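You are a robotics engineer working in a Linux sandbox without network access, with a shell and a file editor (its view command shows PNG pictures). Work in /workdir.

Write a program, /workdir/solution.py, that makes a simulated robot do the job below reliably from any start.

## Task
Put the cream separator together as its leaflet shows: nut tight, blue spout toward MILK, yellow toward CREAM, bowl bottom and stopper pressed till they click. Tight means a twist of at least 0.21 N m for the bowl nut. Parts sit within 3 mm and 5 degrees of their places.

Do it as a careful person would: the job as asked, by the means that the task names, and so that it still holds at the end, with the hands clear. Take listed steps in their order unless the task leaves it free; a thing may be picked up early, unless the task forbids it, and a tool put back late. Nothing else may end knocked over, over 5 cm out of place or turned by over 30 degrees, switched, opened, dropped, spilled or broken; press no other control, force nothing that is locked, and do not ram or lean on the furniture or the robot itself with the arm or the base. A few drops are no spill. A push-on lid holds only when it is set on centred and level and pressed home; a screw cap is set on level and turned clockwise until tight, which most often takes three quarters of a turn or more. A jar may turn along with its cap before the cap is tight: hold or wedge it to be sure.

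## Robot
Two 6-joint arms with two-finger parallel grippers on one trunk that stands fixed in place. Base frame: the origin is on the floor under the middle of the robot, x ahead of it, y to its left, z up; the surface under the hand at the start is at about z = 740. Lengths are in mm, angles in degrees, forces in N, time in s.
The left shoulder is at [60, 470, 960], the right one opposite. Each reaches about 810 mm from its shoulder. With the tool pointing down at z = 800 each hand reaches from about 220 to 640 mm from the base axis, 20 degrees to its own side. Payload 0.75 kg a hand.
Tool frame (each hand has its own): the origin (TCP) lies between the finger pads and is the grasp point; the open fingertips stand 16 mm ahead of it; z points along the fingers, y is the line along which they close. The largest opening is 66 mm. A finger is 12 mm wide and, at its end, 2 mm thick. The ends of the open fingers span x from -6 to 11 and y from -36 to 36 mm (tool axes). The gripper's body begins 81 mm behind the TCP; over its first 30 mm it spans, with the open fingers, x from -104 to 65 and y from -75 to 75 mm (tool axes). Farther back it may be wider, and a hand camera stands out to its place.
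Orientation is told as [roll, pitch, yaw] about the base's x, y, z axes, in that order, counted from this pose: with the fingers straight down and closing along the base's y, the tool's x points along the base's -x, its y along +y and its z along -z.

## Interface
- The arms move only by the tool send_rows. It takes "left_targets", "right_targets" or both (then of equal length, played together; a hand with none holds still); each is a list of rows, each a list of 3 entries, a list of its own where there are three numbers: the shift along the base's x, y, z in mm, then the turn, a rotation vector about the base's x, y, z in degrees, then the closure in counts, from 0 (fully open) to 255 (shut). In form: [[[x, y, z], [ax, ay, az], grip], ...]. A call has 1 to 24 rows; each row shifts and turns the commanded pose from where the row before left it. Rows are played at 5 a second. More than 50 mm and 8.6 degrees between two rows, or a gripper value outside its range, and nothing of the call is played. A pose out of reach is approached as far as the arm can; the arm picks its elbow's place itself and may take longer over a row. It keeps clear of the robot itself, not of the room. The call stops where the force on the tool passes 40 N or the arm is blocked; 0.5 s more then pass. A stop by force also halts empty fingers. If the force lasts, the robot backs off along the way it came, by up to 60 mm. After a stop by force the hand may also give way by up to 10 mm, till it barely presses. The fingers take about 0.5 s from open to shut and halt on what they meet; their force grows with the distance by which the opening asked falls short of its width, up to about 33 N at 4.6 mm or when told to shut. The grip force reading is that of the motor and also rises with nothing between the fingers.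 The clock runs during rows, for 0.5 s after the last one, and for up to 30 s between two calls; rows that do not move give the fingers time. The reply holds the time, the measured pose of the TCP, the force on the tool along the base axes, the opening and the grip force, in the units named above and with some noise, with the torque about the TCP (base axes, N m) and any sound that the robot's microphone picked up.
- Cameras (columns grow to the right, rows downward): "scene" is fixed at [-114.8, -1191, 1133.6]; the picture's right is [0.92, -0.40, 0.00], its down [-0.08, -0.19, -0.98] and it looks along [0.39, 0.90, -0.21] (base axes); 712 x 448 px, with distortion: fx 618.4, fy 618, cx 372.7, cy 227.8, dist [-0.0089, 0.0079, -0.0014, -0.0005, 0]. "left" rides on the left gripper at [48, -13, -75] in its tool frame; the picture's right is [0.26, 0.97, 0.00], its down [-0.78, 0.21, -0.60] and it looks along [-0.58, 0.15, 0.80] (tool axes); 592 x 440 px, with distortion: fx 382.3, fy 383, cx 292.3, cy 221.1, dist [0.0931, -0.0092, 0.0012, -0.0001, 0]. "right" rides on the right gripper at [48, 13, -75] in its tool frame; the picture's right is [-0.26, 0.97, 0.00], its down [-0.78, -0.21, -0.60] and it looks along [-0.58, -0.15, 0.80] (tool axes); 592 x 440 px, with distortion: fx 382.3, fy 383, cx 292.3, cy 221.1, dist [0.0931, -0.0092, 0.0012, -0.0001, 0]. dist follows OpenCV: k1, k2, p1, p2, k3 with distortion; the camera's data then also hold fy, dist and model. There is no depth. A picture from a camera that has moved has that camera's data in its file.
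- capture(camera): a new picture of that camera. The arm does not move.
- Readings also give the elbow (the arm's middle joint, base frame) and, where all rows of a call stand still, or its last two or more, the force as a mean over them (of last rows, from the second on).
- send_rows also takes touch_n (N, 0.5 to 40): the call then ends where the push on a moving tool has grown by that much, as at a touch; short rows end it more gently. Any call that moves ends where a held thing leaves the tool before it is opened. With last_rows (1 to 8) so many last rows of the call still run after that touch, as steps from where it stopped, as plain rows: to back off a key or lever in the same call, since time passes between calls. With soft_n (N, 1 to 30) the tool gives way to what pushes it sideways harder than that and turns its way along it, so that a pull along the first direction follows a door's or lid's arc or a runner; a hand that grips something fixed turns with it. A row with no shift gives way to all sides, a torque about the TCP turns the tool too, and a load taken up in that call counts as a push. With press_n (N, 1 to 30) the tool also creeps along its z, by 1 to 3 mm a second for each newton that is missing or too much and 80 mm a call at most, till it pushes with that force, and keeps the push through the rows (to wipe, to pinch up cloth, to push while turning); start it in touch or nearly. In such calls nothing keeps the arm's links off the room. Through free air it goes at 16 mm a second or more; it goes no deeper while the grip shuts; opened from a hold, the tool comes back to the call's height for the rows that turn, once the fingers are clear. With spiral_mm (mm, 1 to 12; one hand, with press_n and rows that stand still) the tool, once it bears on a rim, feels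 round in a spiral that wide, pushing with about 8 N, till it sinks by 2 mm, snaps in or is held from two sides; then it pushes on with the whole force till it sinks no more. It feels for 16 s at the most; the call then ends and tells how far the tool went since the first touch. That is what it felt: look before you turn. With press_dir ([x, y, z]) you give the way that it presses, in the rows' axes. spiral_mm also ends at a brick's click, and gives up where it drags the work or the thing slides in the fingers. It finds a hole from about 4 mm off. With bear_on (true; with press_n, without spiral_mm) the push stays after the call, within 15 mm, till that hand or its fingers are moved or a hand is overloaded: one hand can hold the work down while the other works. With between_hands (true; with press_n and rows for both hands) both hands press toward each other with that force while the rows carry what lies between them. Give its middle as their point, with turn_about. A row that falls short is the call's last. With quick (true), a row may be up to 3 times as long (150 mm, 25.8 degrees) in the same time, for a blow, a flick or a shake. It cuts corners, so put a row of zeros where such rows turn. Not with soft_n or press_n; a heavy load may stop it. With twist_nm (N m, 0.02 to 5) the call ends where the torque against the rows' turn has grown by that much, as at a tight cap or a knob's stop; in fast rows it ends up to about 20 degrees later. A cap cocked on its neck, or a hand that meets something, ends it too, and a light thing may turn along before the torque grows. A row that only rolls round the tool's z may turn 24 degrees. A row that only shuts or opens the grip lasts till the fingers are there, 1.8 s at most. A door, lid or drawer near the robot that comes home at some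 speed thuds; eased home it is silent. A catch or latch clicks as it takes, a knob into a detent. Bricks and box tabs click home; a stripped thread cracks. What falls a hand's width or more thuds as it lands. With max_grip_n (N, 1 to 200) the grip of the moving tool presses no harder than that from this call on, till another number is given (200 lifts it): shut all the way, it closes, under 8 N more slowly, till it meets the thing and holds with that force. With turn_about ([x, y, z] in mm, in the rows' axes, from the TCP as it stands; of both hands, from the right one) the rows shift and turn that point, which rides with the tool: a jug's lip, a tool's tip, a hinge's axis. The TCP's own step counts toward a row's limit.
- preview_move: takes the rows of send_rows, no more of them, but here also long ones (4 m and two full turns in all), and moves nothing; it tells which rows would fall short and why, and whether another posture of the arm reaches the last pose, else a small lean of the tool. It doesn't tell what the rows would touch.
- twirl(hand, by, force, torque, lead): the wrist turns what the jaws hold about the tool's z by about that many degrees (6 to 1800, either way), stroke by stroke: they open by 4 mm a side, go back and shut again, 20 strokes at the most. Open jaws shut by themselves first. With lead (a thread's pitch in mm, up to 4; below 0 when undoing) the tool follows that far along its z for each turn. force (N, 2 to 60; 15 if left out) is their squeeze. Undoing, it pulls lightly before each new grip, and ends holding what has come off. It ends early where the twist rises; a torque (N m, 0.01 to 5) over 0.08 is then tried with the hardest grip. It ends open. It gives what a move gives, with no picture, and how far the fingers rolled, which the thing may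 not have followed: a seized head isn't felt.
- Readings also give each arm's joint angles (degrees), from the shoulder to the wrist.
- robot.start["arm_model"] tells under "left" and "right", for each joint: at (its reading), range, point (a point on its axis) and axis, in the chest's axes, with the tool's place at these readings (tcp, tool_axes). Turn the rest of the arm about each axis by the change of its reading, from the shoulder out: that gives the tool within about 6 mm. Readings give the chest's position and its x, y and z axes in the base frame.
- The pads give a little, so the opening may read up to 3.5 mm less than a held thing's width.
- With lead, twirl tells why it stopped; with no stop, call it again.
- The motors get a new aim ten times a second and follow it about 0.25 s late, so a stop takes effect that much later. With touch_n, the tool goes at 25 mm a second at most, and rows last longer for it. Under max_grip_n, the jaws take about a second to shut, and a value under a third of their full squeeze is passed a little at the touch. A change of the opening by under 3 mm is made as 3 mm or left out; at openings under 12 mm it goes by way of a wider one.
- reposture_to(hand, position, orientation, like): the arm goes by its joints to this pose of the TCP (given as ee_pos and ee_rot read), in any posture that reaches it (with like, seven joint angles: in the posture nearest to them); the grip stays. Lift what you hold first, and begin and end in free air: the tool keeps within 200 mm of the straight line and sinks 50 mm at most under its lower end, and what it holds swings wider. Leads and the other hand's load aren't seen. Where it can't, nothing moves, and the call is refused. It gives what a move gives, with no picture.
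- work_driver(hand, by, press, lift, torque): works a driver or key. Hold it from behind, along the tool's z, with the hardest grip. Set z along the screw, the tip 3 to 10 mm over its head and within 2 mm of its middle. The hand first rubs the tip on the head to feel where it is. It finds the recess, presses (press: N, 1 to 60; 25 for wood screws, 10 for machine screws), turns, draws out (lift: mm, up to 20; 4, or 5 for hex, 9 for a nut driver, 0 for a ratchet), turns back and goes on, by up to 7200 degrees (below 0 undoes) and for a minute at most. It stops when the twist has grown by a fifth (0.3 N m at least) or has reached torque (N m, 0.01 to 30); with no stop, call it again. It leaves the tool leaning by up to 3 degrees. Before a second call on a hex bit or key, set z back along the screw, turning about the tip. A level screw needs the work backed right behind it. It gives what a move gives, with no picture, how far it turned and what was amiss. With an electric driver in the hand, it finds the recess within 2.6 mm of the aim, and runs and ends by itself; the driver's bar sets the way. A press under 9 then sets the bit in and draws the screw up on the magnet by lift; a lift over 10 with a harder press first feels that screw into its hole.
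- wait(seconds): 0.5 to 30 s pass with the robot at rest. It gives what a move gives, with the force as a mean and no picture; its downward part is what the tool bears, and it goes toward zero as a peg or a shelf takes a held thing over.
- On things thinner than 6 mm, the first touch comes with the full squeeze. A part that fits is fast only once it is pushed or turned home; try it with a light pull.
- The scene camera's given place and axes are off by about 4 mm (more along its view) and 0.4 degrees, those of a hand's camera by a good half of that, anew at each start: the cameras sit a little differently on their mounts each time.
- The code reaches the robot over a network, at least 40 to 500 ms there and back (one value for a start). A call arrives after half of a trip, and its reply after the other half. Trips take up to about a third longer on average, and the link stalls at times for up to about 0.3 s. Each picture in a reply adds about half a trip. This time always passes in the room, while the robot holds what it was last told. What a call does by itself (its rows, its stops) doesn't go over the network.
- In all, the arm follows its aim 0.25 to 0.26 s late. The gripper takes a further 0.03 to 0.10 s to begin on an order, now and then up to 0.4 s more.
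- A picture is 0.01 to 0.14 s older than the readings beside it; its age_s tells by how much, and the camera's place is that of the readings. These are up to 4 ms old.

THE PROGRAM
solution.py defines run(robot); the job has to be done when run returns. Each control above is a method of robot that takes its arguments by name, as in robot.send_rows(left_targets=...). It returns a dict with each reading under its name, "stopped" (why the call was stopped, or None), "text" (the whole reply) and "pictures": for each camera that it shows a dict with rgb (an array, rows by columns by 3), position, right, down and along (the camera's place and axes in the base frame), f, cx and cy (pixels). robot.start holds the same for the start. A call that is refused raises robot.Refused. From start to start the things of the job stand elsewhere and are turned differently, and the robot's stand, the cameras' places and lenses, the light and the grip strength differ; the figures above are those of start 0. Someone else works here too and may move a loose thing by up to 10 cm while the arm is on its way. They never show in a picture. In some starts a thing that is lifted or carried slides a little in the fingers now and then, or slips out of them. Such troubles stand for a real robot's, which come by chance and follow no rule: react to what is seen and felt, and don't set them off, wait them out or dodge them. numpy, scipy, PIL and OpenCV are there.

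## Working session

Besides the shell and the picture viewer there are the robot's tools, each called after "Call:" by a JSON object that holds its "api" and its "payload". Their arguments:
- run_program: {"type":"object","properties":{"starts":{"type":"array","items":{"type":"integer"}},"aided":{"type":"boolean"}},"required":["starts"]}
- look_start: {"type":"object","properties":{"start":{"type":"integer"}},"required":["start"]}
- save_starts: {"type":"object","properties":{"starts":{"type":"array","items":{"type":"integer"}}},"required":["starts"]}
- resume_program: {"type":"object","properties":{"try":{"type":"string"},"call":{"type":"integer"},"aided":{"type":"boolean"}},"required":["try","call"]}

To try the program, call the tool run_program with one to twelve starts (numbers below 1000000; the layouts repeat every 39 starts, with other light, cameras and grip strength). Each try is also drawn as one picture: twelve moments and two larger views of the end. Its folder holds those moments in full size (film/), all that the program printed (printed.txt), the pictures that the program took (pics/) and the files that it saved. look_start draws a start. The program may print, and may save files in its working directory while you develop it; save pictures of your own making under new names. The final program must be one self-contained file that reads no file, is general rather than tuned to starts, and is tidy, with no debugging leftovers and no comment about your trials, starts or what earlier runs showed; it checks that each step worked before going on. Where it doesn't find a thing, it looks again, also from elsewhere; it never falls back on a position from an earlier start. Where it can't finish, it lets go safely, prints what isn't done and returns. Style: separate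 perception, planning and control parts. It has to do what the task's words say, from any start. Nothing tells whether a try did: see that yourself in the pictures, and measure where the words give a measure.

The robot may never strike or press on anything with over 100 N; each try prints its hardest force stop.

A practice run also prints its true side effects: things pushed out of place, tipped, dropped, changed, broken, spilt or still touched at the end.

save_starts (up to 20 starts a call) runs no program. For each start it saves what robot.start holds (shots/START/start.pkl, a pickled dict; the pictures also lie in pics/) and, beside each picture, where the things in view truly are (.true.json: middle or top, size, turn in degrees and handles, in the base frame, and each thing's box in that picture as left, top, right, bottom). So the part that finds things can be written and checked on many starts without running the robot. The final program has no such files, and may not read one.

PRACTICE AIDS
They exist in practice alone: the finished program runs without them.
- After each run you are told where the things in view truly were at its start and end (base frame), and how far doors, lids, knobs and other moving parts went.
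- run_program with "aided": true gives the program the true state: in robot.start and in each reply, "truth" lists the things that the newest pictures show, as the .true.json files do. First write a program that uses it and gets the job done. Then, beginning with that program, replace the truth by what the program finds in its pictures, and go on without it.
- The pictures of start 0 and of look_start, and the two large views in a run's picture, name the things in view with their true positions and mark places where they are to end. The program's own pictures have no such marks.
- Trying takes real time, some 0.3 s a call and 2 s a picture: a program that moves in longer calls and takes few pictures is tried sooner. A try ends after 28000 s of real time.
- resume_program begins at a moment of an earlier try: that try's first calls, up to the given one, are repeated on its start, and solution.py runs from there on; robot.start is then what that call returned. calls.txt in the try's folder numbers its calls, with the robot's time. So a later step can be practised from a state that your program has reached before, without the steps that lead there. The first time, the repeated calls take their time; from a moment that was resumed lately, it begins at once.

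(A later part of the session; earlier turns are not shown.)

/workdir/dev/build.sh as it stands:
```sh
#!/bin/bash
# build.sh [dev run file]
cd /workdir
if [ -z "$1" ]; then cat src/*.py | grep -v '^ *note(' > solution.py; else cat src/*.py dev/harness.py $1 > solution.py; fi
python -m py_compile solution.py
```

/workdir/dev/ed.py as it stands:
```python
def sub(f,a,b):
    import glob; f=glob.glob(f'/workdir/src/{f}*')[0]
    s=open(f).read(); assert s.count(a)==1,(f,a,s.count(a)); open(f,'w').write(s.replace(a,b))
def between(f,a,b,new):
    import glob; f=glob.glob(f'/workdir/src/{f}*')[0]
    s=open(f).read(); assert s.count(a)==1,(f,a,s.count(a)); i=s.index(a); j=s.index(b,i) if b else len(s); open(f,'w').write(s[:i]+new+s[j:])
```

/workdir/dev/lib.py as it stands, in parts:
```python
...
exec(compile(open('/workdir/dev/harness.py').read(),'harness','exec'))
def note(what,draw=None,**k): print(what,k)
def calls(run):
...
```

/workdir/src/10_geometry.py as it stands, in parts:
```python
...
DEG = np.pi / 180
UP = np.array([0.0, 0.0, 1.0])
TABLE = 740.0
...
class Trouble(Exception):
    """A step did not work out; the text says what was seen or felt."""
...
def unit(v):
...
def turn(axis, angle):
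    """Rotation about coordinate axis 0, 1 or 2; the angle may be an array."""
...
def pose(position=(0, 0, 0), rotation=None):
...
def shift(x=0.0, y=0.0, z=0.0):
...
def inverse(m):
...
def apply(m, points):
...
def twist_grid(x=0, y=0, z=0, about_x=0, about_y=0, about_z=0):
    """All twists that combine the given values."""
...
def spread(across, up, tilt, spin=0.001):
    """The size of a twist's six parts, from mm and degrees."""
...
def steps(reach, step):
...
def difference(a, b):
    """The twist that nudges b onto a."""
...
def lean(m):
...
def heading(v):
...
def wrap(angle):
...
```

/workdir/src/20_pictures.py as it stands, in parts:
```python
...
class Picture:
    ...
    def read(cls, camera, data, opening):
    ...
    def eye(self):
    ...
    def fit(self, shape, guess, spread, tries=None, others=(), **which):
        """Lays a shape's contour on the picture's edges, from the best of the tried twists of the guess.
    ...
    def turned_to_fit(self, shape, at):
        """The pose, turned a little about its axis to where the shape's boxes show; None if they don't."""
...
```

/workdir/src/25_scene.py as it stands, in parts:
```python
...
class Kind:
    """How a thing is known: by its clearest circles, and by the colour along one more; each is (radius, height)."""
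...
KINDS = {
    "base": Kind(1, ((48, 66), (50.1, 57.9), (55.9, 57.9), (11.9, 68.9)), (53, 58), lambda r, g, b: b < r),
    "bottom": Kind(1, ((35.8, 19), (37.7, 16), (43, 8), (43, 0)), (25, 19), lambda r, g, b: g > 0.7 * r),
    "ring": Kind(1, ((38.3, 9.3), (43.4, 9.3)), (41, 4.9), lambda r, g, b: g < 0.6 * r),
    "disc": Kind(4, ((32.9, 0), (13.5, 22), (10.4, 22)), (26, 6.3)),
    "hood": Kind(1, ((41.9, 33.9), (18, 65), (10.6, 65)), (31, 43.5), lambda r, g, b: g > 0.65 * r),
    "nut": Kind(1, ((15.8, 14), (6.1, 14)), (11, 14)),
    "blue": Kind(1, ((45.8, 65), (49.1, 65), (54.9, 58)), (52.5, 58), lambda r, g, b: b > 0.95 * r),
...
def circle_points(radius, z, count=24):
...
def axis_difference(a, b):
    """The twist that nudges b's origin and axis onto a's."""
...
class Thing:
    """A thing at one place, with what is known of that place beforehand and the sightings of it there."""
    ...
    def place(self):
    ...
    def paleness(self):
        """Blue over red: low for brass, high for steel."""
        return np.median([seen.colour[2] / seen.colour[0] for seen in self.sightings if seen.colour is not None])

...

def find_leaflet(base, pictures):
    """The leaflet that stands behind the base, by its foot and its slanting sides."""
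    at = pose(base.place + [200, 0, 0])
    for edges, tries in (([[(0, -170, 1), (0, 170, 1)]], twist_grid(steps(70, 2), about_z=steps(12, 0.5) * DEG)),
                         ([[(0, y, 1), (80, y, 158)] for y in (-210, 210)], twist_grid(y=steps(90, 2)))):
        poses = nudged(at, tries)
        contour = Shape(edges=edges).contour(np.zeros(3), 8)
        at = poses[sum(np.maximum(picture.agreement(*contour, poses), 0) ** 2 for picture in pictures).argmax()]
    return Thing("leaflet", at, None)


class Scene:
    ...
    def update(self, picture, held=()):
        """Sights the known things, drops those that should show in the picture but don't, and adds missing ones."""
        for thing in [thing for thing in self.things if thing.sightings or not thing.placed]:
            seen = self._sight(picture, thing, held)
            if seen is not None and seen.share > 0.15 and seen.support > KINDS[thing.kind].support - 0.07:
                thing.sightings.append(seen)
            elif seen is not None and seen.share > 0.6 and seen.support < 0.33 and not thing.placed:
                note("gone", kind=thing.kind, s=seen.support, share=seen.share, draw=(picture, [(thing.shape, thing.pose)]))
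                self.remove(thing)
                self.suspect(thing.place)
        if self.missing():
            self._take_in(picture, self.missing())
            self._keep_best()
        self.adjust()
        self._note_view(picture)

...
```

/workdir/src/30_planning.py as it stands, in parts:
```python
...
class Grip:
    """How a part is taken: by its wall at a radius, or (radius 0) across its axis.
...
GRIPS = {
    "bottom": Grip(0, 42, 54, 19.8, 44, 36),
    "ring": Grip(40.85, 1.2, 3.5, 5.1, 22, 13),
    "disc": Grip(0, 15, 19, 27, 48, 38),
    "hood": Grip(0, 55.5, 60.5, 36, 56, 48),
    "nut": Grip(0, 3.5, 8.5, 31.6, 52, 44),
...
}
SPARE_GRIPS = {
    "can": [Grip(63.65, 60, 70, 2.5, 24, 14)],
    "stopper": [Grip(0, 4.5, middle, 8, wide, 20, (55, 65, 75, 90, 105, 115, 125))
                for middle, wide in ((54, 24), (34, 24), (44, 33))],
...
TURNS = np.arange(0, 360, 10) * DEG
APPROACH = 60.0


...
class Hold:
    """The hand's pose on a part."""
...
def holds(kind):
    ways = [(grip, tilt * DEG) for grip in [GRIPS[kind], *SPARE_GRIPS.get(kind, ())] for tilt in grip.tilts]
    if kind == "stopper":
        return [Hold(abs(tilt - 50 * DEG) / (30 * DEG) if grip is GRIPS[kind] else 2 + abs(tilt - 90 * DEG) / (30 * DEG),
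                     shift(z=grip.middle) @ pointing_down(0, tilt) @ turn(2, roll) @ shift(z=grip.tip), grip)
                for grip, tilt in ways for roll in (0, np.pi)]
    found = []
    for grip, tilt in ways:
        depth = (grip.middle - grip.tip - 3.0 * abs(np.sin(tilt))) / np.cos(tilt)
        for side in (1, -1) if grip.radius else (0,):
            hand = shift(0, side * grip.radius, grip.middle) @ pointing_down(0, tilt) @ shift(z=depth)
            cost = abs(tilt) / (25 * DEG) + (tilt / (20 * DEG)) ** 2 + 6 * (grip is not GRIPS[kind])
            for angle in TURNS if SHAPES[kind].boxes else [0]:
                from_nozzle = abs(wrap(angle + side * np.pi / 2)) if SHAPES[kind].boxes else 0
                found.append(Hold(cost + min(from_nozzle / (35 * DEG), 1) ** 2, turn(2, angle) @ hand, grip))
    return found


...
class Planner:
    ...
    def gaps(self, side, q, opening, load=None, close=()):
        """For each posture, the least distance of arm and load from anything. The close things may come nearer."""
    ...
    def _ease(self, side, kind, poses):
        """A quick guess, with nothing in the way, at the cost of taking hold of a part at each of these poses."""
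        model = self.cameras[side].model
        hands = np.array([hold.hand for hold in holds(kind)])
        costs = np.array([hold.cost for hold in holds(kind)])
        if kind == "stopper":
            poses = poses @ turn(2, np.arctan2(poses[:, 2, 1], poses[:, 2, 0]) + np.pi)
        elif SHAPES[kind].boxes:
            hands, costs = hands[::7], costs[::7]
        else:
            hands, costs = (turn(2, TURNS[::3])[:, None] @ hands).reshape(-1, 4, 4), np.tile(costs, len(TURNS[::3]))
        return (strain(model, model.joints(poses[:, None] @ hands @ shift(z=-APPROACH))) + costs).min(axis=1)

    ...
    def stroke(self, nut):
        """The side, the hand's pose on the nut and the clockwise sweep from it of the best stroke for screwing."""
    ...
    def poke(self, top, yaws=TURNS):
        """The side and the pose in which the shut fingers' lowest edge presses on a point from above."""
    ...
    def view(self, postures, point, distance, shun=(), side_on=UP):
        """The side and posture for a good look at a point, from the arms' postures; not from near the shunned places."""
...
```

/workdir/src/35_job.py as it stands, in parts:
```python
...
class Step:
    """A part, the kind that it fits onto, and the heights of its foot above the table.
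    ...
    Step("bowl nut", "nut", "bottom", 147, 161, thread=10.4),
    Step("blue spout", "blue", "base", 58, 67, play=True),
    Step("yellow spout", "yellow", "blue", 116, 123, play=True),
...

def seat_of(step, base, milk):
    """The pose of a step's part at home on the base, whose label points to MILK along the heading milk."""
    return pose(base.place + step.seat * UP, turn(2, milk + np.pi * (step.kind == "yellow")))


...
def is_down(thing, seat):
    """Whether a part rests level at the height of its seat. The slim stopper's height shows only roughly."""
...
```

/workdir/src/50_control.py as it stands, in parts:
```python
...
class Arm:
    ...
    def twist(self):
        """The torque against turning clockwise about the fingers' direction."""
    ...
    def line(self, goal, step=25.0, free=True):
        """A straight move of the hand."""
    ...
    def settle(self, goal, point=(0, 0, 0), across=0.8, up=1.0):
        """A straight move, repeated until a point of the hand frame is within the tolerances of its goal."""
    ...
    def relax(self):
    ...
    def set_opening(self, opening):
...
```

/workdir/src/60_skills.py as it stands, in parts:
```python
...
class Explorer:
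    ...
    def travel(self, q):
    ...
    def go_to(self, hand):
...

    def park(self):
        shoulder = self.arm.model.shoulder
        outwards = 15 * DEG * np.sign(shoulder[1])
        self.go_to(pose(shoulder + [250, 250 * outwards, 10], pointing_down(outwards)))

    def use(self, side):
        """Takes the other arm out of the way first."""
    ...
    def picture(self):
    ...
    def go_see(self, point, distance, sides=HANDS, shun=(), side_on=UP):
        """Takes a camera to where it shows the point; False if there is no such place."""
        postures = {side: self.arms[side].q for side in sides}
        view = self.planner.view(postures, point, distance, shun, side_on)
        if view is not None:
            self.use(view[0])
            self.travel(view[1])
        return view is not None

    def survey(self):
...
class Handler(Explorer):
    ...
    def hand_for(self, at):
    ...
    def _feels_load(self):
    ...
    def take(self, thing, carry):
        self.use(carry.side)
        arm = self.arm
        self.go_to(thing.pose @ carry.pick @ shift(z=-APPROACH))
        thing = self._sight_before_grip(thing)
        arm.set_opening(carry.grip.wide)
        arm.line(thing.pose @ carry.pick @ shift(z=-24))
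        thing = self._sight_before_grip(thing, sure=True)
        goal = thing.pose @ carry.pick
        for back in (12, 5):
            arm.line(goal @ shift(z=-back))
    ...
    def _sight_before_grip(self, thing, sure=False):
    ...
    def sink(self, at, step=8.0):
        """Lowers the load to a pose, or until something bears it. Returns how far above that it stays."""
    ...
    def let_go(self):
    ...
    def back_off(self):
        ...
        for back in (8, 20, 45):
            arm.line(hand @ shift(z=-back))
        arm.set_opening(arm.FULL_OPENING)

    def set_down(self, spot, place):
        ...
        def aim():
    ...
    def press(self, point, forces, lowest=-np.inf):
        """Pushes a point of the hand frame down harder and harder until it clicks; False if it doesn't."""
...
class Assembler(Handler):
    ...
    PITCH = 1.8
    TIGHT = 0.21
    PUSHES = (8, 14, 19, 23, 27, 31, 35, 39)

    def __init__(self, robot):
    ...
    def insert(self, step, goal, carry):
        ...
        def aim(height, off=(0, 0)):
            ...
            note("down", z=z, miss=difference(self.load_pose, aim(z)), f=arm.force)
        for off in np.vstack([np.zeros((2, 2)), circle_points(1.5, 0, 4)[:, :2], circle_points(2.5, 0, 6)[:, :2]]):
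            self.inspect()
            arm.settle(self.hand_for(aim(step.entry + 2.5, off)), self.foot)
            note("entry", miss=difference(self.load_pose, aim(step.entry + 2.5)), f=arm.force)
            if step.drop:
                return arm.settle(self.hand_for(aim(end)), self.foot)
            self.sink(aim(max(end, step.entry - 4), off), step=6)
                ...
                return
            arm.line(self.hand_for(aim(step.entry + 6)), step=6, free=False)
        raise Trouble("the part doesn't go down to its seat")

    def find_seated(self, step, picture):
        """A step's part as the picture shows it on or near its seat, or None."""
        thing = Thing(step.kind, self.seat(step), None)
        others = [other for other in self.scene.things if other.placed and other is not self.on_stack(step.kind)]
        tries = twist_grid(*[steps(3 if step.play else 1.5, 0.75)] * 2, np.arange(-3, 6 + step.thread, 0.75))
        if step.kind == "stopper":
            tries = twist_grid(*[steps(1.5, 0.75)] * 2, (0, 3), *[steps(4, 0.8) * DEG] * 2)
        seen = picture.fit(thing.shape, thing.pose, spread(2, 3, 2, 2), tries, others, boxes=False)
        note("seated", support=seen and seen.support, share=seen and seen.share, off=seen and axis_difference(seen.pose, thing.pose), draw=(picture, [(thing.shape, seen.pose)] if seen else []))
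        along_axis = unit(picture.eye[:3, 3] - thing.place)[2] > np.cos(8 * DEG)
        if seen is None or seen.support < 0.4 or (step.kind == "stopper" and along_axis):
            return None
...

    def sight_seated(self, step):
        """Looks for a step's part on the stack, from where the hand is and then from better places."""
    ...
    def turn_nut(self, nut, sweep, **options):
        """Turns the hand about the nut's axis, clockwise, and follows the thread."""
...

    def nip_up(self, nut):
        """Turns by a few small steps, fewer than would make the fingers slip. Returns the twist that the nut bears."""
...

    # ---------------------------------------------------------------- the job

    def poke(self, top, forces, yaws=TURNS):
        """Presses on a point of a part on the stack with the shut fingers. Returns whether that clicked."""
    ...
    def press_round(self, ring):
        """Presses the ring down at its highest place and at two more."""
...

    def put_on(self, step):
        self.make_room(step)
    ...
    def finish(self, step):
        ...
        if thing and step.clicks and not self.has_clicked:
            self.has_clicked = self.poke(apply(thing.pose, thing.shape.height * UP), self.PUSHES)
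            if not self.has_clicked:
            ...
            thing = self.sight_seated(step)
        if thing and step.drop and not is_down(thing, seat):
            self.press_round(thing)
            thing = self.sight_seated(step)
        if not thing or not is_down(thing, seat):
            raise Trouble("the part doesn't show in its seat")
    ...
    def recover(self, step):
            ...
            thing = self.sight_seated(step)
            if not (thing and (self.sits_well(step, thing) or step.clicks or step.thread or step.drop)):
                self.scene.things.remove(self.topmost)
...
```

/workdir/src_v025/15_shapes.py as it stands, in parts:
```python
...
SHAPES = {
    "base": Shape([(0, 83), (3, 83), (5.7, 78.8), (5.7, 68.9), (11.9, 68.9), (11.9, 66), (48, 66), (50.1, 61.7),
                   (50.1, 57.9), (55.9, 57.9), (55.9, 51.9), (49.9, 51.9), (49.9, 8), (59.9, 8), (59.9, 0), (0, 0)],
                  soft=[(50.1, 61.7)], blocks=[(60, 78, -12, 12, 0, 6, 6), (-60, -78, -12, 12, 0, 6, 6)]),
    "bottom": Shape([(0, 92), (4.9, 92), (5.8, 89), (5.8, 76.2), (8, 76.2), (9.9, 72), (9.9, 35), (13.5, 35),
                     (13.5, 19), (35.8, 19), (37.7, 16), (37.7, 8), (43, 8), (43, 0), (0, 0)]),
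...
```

```bash
cd /workdir; sed -i 's/^def note(what,draw=None,\*\*k): print(what,k)/def note(what,draw=None,**k): os.environ.get("NOTE") and print(what,k)/' dev/lib.py
cat > /tmp/e.py <<'E'
exec(open('dev/ed.py').read())
# ---- perception
sub('25','"nut": Kind(1, ((15.8, 14), (6.1, 14)), (11, 14)),','"nut": Kind(1, ((15.8, 14), (6.1, 14)), (11, 14), lambda r, g, b: b < 0.66 * r, support=0.5),')
sub('25','seen.share > 0.15 and seen.support > KINDS[thing.kind].support - 0.07:','seen.share > 0.15 and seen.support > KINDS[thing.kind].support - 0.11:')
sub('25','''        return np.median([seen.colour[2] / seen.colour[0] for seen in self.sightings if seen.colour is not None])''',
'''        ratios = [seen.colour[2] / seen.colour[0] for seen in self.sightings if seen.colour is not None]
        return np.median(ratios or [1.0])''')
sub('25','def find_leaflet(base','''def find_near(picture, thing, others, reach, rise):
    """A part as the picture shows it at its seat, or up to reach beside and rise above that; or None."""
    beside = [steps(reach, 0.75)] * 2
    if thing.kind == "stopper":
        fits = [(spread(2, 3, 2), twist_grid(*beside, (0, 3), *[steps(4, 0.8) * DEG] * 2), 0)]
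    else:
        fits = [(spread(2, 0.3, 0.2), twist_grid(*beside), 0),
                (spread(2, 3, 2), twist_grid(*beside, np.arange(-1.5, rise, 0.75)), 0.03)]
    best, least = None, 0.4
    for doubt, tries, handicap in fits:
        seen = picture.fit(thing.shape, thing.pose, doubt, tries, others, boxes=False)
        note("near", support=seen and seen.support, share=seen and seen.share, off=seen and axis_difference(seen.pose, thing.pose))
        if seen is not None and seen.support - handicap > least and seen.pose[2, 3] > thing.place[2] - 3.5:
            best, least = seen, seen.support - handicap
    if best is None:
        return None
    colour = picture.colour(apply(best.pose, circle_points(*KINDS[thing.kind].paint)), others)
    if colour is not None and not KINDS[thing.kind].colour(*colour):
        return None
    at = picture.turned_to_fit(thing.shape, best.pose) if thing.shape.boxes else best.pose
    return None if at is None else Thing(thing.kind, at, None)


def find_leaflet(base''')
# ---- planning
sub('30','''SPARE_GRIPS = {
''','''SPARE_GRIPS = {
    "blue": [Grip(47.7, 60.5, 63, 3.8, 11, 10)],
''')
sub('30','''APPROACH = 60.0
''','''FROM_NOZZLE = np.array([0, 15, -15, 30, -30, 45, -45, 90, -90, 135, -135, 180]) * DEG
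APPROACH = 60.0
''')
between('30','            for angle in TURNS if SHAPES[kind].boxes','    return found','''            for angle in FROM_NOZZLE if SHAPES[kind].boxes else [0]:
                found.append(Hold(cost + min(abs(angle) / (35 * DEG), 1) ** 2,
                                  turn(2, angle - side * np.pi / 2) @ hand, grip))
''')
sub('30','hands, costs = hands[::7], costs[::7]','hands, costs = hands[costs < 6], costs[costs < 6]')
between('35','    Step("blue spout"',')\n\n\ndef seat_of','''    Step("blue spout", "blue", "base", 58, 67, drop=2, play=True),
    Step("yellow spout", "yellow", "blue", 116, 123, drop=2, play=True),
    Step("float chamber", "chamber", "yellow", 162, 169, drop=2, play=True),
    Step("float", "float", "chamber", 175, 201, drop=2, play=True),
    Step("milk can", "can", "chamber", 189, 201, drop=2, play=True),
    Step("stopper", "stopper", "can", 203, 218, drop=3, clicks=True),
''')
# ---- control
sub('60','''    def park(self):''','''    def open_up(self):
        """Opens the fingers as wide as there is room for, which clears the camera's view."""
        arm, planner = self.arm, self.planner
        for opening in np.arange(arm.FULL_OPENING, arm.opening + 3, -8):
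            if planner.gaps(self.side, arm.q[None], opening)[0] > 7:
                return arm.set_opening(opening)

    def park(self):''')
sub('60','''            self.travel(view[1])
''','''            self.travel(view[1])
            self.open_up()
''')
sub('60','''        thing = self._sight_before_grip(thing)
''','''        self.open_up()
        thing = self._sight_before_grip(thing)
''')
sub('60','''            arm.line(hand @ shift(z=-back))
        arm.set_opening(arm.FULL_OPENING)
''','''            arm.line(hand @ shift(z=-back))
        self.open_up()
''')
between('60','            if step.drop:\n                return arm.settle','            arm.line(self.hand_for(aim(step.entry + 6))','''            if step.kind == "ring":
                return arm.settle(self.hand_for(aim(end)), self.foot)
            self.sink(aim(max(end, step.entry - 4), off), step=6)
            above, aside = self.sink(aim(end)), np.linalg.norm((self.load_pose - aim(end))[:2, 3])
            if above < min((step.entry - end) / 2, 4) and (not step.thread or aside < 1.3 + 0.1 * done):
                return
''')
sub('60','''        for off in np.vstack([np.zeros((2, 2)), circle_points(1.5, 0, 4)[:, :2], circle_points(2.5, 0, 6)[:, :2]]):
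''','''        offs = np.vstack([np.zeros((2, 3)), circle_points(1.5, 0, 4), circle_points(2.5, 0, 6)])[:, :2]
        for done, off in enumerate(offs):
''')
between('60','    def find_seated(self','    def sight_seated','''    def find_seated(self, step, picture):
        """A step's part as the picture shows it on or near its seat, or None."""
        thing = Thing(step.kind, self.seat(step), None)
        if step.kind == "stopper" and unit(picture.eye[:3, 3] - thing.place)[2] > np.cos(8 * DEG):
            return None
        others = [other for other in self.scene.things if other.placed and other is not self.topmost]
        found = find_near(picture, thing, others, 3 if step.play else 1.5, 7 + step.thread)
        note("seated", off=found and difference(found.pose, thing.pose), draw=(picture, [(thing.shape, found.pose)] if found else []))
        return found

''')
between('60','    def nip_up(self','    # ---------------------------------------------------------------- the job','''    def nip_up(self, nut, idle):
        """Turns by small steps, which bound the twist. Returns the twist that the nut has borne twice.

        The fingers slide over the knurls, so the twist that they pass on rises and falls.
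        """
        twists = [0.0]
        while len(twists) < 2 or (len(twists) < 16 and sorted(twists)[-2] < self.AMPLE):
            self.turn_nut(nut, 4 * DEG)
            twists.append(self.arm.twist - idle)
        note("nip", twists=np.array(twists), idle=idle)
        return sorted(twists)[-2]

    def tighten(self, step):
        """Screws the nut down stroke by stroke, and nips it up."""
        nut, seat = self.find_seated(step, self.picture()) or self.sight_seated(step), self.seat(step)
        if nut is None:
            raise Trouble("the nut doesn't show on its thread")

        def raise_to(z):
            nut.pose = shift(z=np.clip(z - seat[2, 3], 0, step.thread)) @ seat

        raise_to(nut.place[2])
        side, hand, sweep = self.planner.stroke(nut)
        note("stroke", side=side, sweep=sweep / DEG, tilt=np.arccos(-hand[2, 2]) / DEG)
        self.use(side)
        arm, self.grip = self.arm, GRIPS["nut"]
        self.go_to(nut.pose @ hand @ shift(z=-45))
        arm.set_opening(self.grip.narrow)
        arm.line(nut.pose @ hand @ shift(z=-15))
        snug, idle, nips = False, [0.06], []
        for _ in range(int(9 * 2 * np.pi / sweep) + 6):
            arm.settle(nut.pose @ hand, across=1.2, up=1.2)
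            seen = self.find_seated(step, self.picture())
            if seen is not None:
                raise_to((seen.place[2] + nut.place[2]) / 2)
            arm.set_opening(0)
            if not self._feels_load():
                raise Trouble(f"the fingers closed to {arm.opening:.1f} mm")
            start = heading(arm.pose[:3, 1])
            if snug:
                nips.append(self.nip_up(nut, np.percentile(idle, 40)))
                if nips[-1] >= self.AMPLE or sum(nip > 1.15 * self.TIGHT for nip in nips) >= 3:
                    return self.let_go()
                snug = nips[-1] > 0.5 * self.TIGHT
            else:
                try:
                    self.turn_nut(nut, sweep, twist_nm=0.18)
                    idle.append(arm.twist)
                    snug = nut.place[2] < seat[2, 3] + 0.3
                except Stopped:
                    snug = True
                note("turned", twist=arm.twist, snug=snug, f=arm.force, z=nut.place[2] - TABLE)
            turned = wrap(start - heading(arm.pose[:3, 1]) - sweep / 2) + sweep / 2
            raise_to(nut.place[2] - self.PITCH * turned / (2 * np.pi))
            arm.relax()
            arm.set_opening(self.grip.narrow)
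            self.turn_nut(nut, -turned)
        raise Trouble("the nut doesn't get tight")

''')
sub('60','''    TIGHT = 0.21
''','''    TIGHT = 0.21
    AMPLE = 1.5 * TIGHT
''')
between('60','    def poke(self, top, forces','    def put_on','''    def poke(self, top, depth, forces=(), yaws=TURNS):
        """Presses a point of a part on the stack down with the shut fingers. Returns whether that clicked."""
        side, hand = self.planner.poke(top, yaws)
        self.use(side)
        arm = self.arm
        arm.set_opening(0)
        self.go_to(shift(z=35) @ hand)
        arm.line(shift(z=12) @ hand)
        arm.settle(shift(z=4) @ hand)
        self.link.heard.clear()
        arm.line(shift(z=-depth) @ hand, step=4, free=False)
        note("poked", z=arm.pose[2, 3] - TABLE, miss=difference(arm.pose, hand), f=arm.force)
        clicked = self.link.clicked or self.press(apply(inverse(hand), top), forces, top[2] - 8)
        for z in (10, 35):
            arm.line(shift(z=z) @ hand, free=z > 10)
        self.open_up()
        return clicked

    def press_ring(self, ring, seat):
        """Presses the ring down to its seat where it stands highest."""
        angle = heading(-ring.pose[:3, 2])
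        top = apply(pose(ring.place) @ turn(2, angle), np.array([42.0, 0, ring.shape.height]))
        top[2] += 42 * np.tan(lean(ring.pose))
        self.poke(top, top[2] - seat[2, 3] - ring.shape.height + 0.5, yaws=angle + np.array([90, -90]) * DEG)

''')
sub('60','self.poke(apply(thing.pose, thing.shape.height * UP), self.PUSHES)','self.poke(apply(thing.pose, thing.shape.height * UP), 2, self.PUSHES)')
sub('60','''        if thing and step.drop and not is_down(thing, seat):
            self.press_round(thing)
            thing = self.sight_seated(step)
''','''        for _ in range(3):
            if thing and step.kind == "ring" and not is_down(thing, seat):
                self.press_ring(thing, seat)
                thing = self.sight_seated(step)
''')
sub('60','step.clicks or step.thread or step.drop)','step.clicks or step.thread or step.kind == "ring")')
E
python /tmp/e.py; dev/build.sh dev/full.py; cat dev/t15.py
```

```text
from t10 import *
for s in [int(a) for a in sys.argv[1:]] or range(39):
    cams,things,base=fake(s); out=[]; t0=time.time(); base.placed=True
    area=cv2.convexHull(np.array([t.place[:2] for t in things if t.kind!='leaflet'],np.float32))
    for step in STEPS:
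        c=[t for t in things if t.kind==step.kind and not t.placed and getattr(t,'brass',False)==('brass' in step.name)]
        goal=goal_of(step,base,np.pi/2)
        if c:
            th=c[0]; P=Planner(cams,things); pl=P.carry(th,goal)
            out.append(f"{step.kind[:3]}:"+(f"{pl.side[0].upper()}{np.arccos(-pl.place[2,2])/DEG:.0f}/{pl.cost:.1f}" if pl else '--'))
            if not pl or pl.cost>4:
                r=P.relay(th,goal,area,P)
                out[-1]+=f'>{r[0]:.1f}{r[2].side[0]}' if r else f'>XX({P.pick_cost(th):.0f})'
            things.remove(th)
        n=Thing(step.kind,seat_of(step,base,np.pi/2),None); n.placed=True; things.append(n)
    print(s,base.place[:2].astype(int),' '.join(out),f'{time.time()-t0:.0f}s',flush=True)
```

```bash
cd /workdir/dev; export OMP_NUM_THREADS=1; (timeout 560 python t15.py $(seq 0 2 38) > /tmp/a.txt 2>&1 &) ; timeout 560 python t15.py $(seq 1 2 38) > /tmp/b.txt 2>&1; sleep 15; cat /tmp/a.txt /tmp/b.txt | sort -n | sed -E 's/(bot|rin|dis|hoo|nut|blu|yel|cha|flo|can):[LR][0-9]+\/[0-3]\.[0-9] //g'
```

```text
                     ~~~~^^^
                     ~~~~^^^
                   ~~~~^^^^^^^^^^^^^^^^^^^^^^^^^^^^^
                   ~~~~^^^^^^^^^^^^^^^^^^^^^^^^^^^^^
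    cams,things,base=fake(s); out=[]; t0=time.time(); base.placed=True
    cams,things,base=fake(s); out=[]; t0=time.time(); base.placed=True
    st=pickle.load(open(f'shots/{s}/start.pkl','rb')); cams={}
    st=pickle.load(open(f'shots/{s}/start.pkl','rb')); cams={}
  File "/workdir/dev/t10.py", line 5, in fake
  File "/workdir/dev/t10.py", line 5, in fake
  File "/workdir/dev/t15.py", line 3, in <module>
  File "/workdir/dev/t15.py", line 3, in <module>
FileNotFoundError: [Errno 2] No such file or directory: 'shots/0/start.pkl'
FileNotFoundError: [Errno 2] No such file or directory: 'shots/1/start.pkl'
Traceback (most recent call last):
Traceback (most recent call last):
```

```bash
cd /workdir; export OMP_NUM_THREADS=1; (timeout 560 python dev/t15.py $(seq 0 2 38) > /tmp/a.txt 2>&1 &) ; timeout 560 python dev/t15.py $(seq 1 2 38) > /tmp/b.txt 2>&1; sleep 15; cat /tmp/a.txt /tmp/b.txt | sort -n | sed -E 's/(bot|rin|dis|hoo|nut|blu|yel|cha|flo|can):[LR][0-9]+\/[0-3]\.[0-9] //g'
```

```text
0 [420   0] sto:-->5.5r 4s
1 [420 -50] sto:-->5.3r 4s
2 [ 420 -150] rin:R20/4.6>0.1l dis:L40/7.4>1.5l dis:L40/7.3>3.6l dis:L40/7.4>0.2l sto:R80/2.5 2s
3 [ 420 -100] dis:L30/4.4>0.0l dis:L30/4.3>0.1l dis:L30/4.3>0.2l hoo:L35/4.7>1.5l nut:L35/6.8>5.0l sto:-->4.8l 5s
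4 [ 420 -100] rin:L30/6.2>0.2l dis:L30/4.3>0.5l dis:L30/4.3>0.5l hoo:L35/5.0>0.4l sto:R65/1.8 2s
5 [420 -50] sto:-->5.2r 5s
6 [ 420 -150] dis:L40/7.4>0.2l dis:L40/7.3>3.5l hoo:L45/8.0>1.4l nut:-->0.4l sto:-->3.7r 7s
7 [ 420 -100] rin:R20/4.9>0.0l dis:L30/4.3>0.0l dis:L30/4.3>0.0l dis:L30/4.2>0.1l hoo:L35/4.9>0.6l nut:R30/5.3>5.7r sto:-->4.1l 5s
8 [470 -50] dis:L30/4.0>0.8l dis:L30/4.1>0.8l dis:L30/4.0 nut:L30/4.5>1.7l sto:-->XX(inf) 6s
9 [ 420 -100] rin:L30/6.2>0.0l dis:L30/4.3>0.2l dis:L30/4.3>0.2l dis:L30/4.1>0.7l hoo:L35/4.8>0.8l sto:-->2.5r 8s
10 [ 420 -100] rin:R20/4.4>0.0l dis:L30/4.4>0.2l dis:L30/4.3>0.1l hoo:L35/4.9>0.3l flo:-->XX(inf) sto:-->5.2r 10s
11 [ 420 -200] dis:-->1.4l dis:-->4.9l hoo:-->0.9l sto:-->XX(inf) 9s
12 [ 420 -150] dis:L40/7.4>5.4l dis:L40/7.4>0.3l dis:L40/7.4>0.4l dis:L40/7.5>0.7l nut:-->3.2l sto:-->2.3r 6s
13 [420   0] dis:L30/5.7>6.8l sto:-->6.9r 2s
14 [ 470 -100] bot:L35/6.0>6.0l rin:R30/7.0>5.9r dis:R30/5.4>3.7l dis:-->XX(inf) dis:L40/6.5>3.9l dis:L40/6.4>5.6l hoo:L40/6.6>5.8l flo:R35/6.7>7.6r sto:R70/1.7 4s
15 [ 420 -100] rin:L30/6.2>0.1l dis:L30/4.2>0.0l dis:L30/4.3>0.0l hoo:L35/4.7>1.5l nut:L35/5.7>5.5l sto:R55/7.1>4.1r 10s
16 [ 470 -250] dis:R30/5.6>4.0l dis:R25/4.1>4.0l dis:-->4.3l sto:-->2.3r 7s
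17 [ 470 -200] dis:R45/9.4>0.9l dis:-->1.4l hoo:-->3.6l nut:-->1.0l sto:-->XX(inf) 9s
18 [ 420 -100] rin:L30/6.2>0.0l dis:L30/4.3>0.1l dis:L30/4.3>0.1l dis:L30/4.1>0.3l hoo:L35/4.8>0.7l sto:-->9.2l 7s
19 [ 420 -200] dis:R25/4.1>4.1l dis:R45/9.2>0.4l hoo:-->0.3l sto:R50/1.4 2s
20 [ 420 -300] hoo:R45/9.5>7.3l sto:R45/3.4 3s
21 [ 420 -200] dis:-->4.3l hoo:R25/4.3>1.1l nut:-->0.8l sto:-->2.8r 5s
22 [ 420 -100] dis:L30/4.3>0.5l dis:L30/4.4>0.5l dis:L30/4.3>1.1l hoo:L35/4.8>4.5l sto:-->6.1l 3s
23 [ 420 -100] rin:R20/5.0>0.0l dis:L30/4.4>3.8l dis:L30/4.3>0.0l dis:L30/4.4>0.0l hoo:L35/5.0>0.1l sto:L60/1.3 2s
24 [470 -50] dis:L45/9.3>11.1l dis:L30/4.0 hoo:L30/4.4>1.2l nut:L30/4.5>1.4l sto:R50/1.1 1s
25 [ 470 -150] dis:-->0.7l dis:-->0.6l dis:-->4.6l hoo:R30/5.5>5.1l nut:R30/5.7>6.1r can:R10/7.7>7.7r sto:-->XX(inf) 6s
26 [ 420 -100] rin:L30/6.2>0.0l dis:L30/4.0>0.8l dis:L30/4.3>0.1l dis:L30/4.2>0.1l hoo:L35/4.6>2.3l flo:R20/6.3>6.4r sto:R70/7.0>6.1r 7s
27 [420   0] sto:-->6.5l 6s
28 [ 420 -100] rin:R20/4.4>0.0l dis:L30/4.3>0.1l dis:L30/4.5>0.1l dis:L30/4.0>0.6l hoo:L35/4.9>0.4l nut:L35/5.5>4.6l flo:-->XX(inf) sto:L50/1.1 3s
29 [ 420 -100] rin:L30/6.3>0.0l dis:L30/4.3>0.2l hoo:L35/5.1>0.0l nut:L35/5.8>5.9l sto:R80/2.9 5s
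30 [ 420 -100] rin:L30/6.2>0.1l dis:L30/4.3>0.1l dis:L30/4.3>0.1l hoo:L35/4.9>0.5l sto:-->3.4r 4s
31 [ 420 -100] rin:L30/6.2>0.2l dis:L30/4.3>0.5l dis:L30/4.2>0.5l dis:L30/4.4>0.6l sto:-->2.1l 10s
32 [ 470 -100] rin:-->0.1l dis:-->XX(inf) dis:R35/6.3>0.5l dis:L40/6.5>0.4l dis:L40/6.4>2.8l hoo:L40/6.7>3.1l nut:R30/5.7>2.0l can:R15/8.0>8.3r sto:R50/1.1 3s
33 [ 420 -150] dis:L40/7.5>1.3l dis:L40/7.4>0.5l dis:L40/7.5>0.6l dis:L40/7.5>1.1l nut:-->XX(inf) sto:R80/5.7>2.3r 12s
34 [ 470 -150] dis:R35/6.4>0.9l dis:-->1.0l dis:-->5.2l hoo:R45/9.5>2.8l nut:-->XX(inf) flo:-->XX(inf) sto:R80/3.7 7s
35 [ 420 -100] dis:L30/4.4>0.1l dis:L30/4.3>0.1l hoo:L35/4.9>0.4l nut:L40/7.5>8.2l sto:-->4.0r 9s
36 [ 420 -150] dis:R30/5.0>0.1l dis:L40/7.3>0.1l dis:L40/7.4>0.1l hoo:R25/4.0>3.8l flo:-->XX(inf) sto:-->2.8r 8s
37 [ 470 -150] dis:-->0.4l dis:-->0.4l hoo:-->2.0l flo:-->XX(inf) sto:R60/1.7 3s
38 [420 -50] nut:R20/5.6>5.3r sto:-->XX(inf) 13s
```

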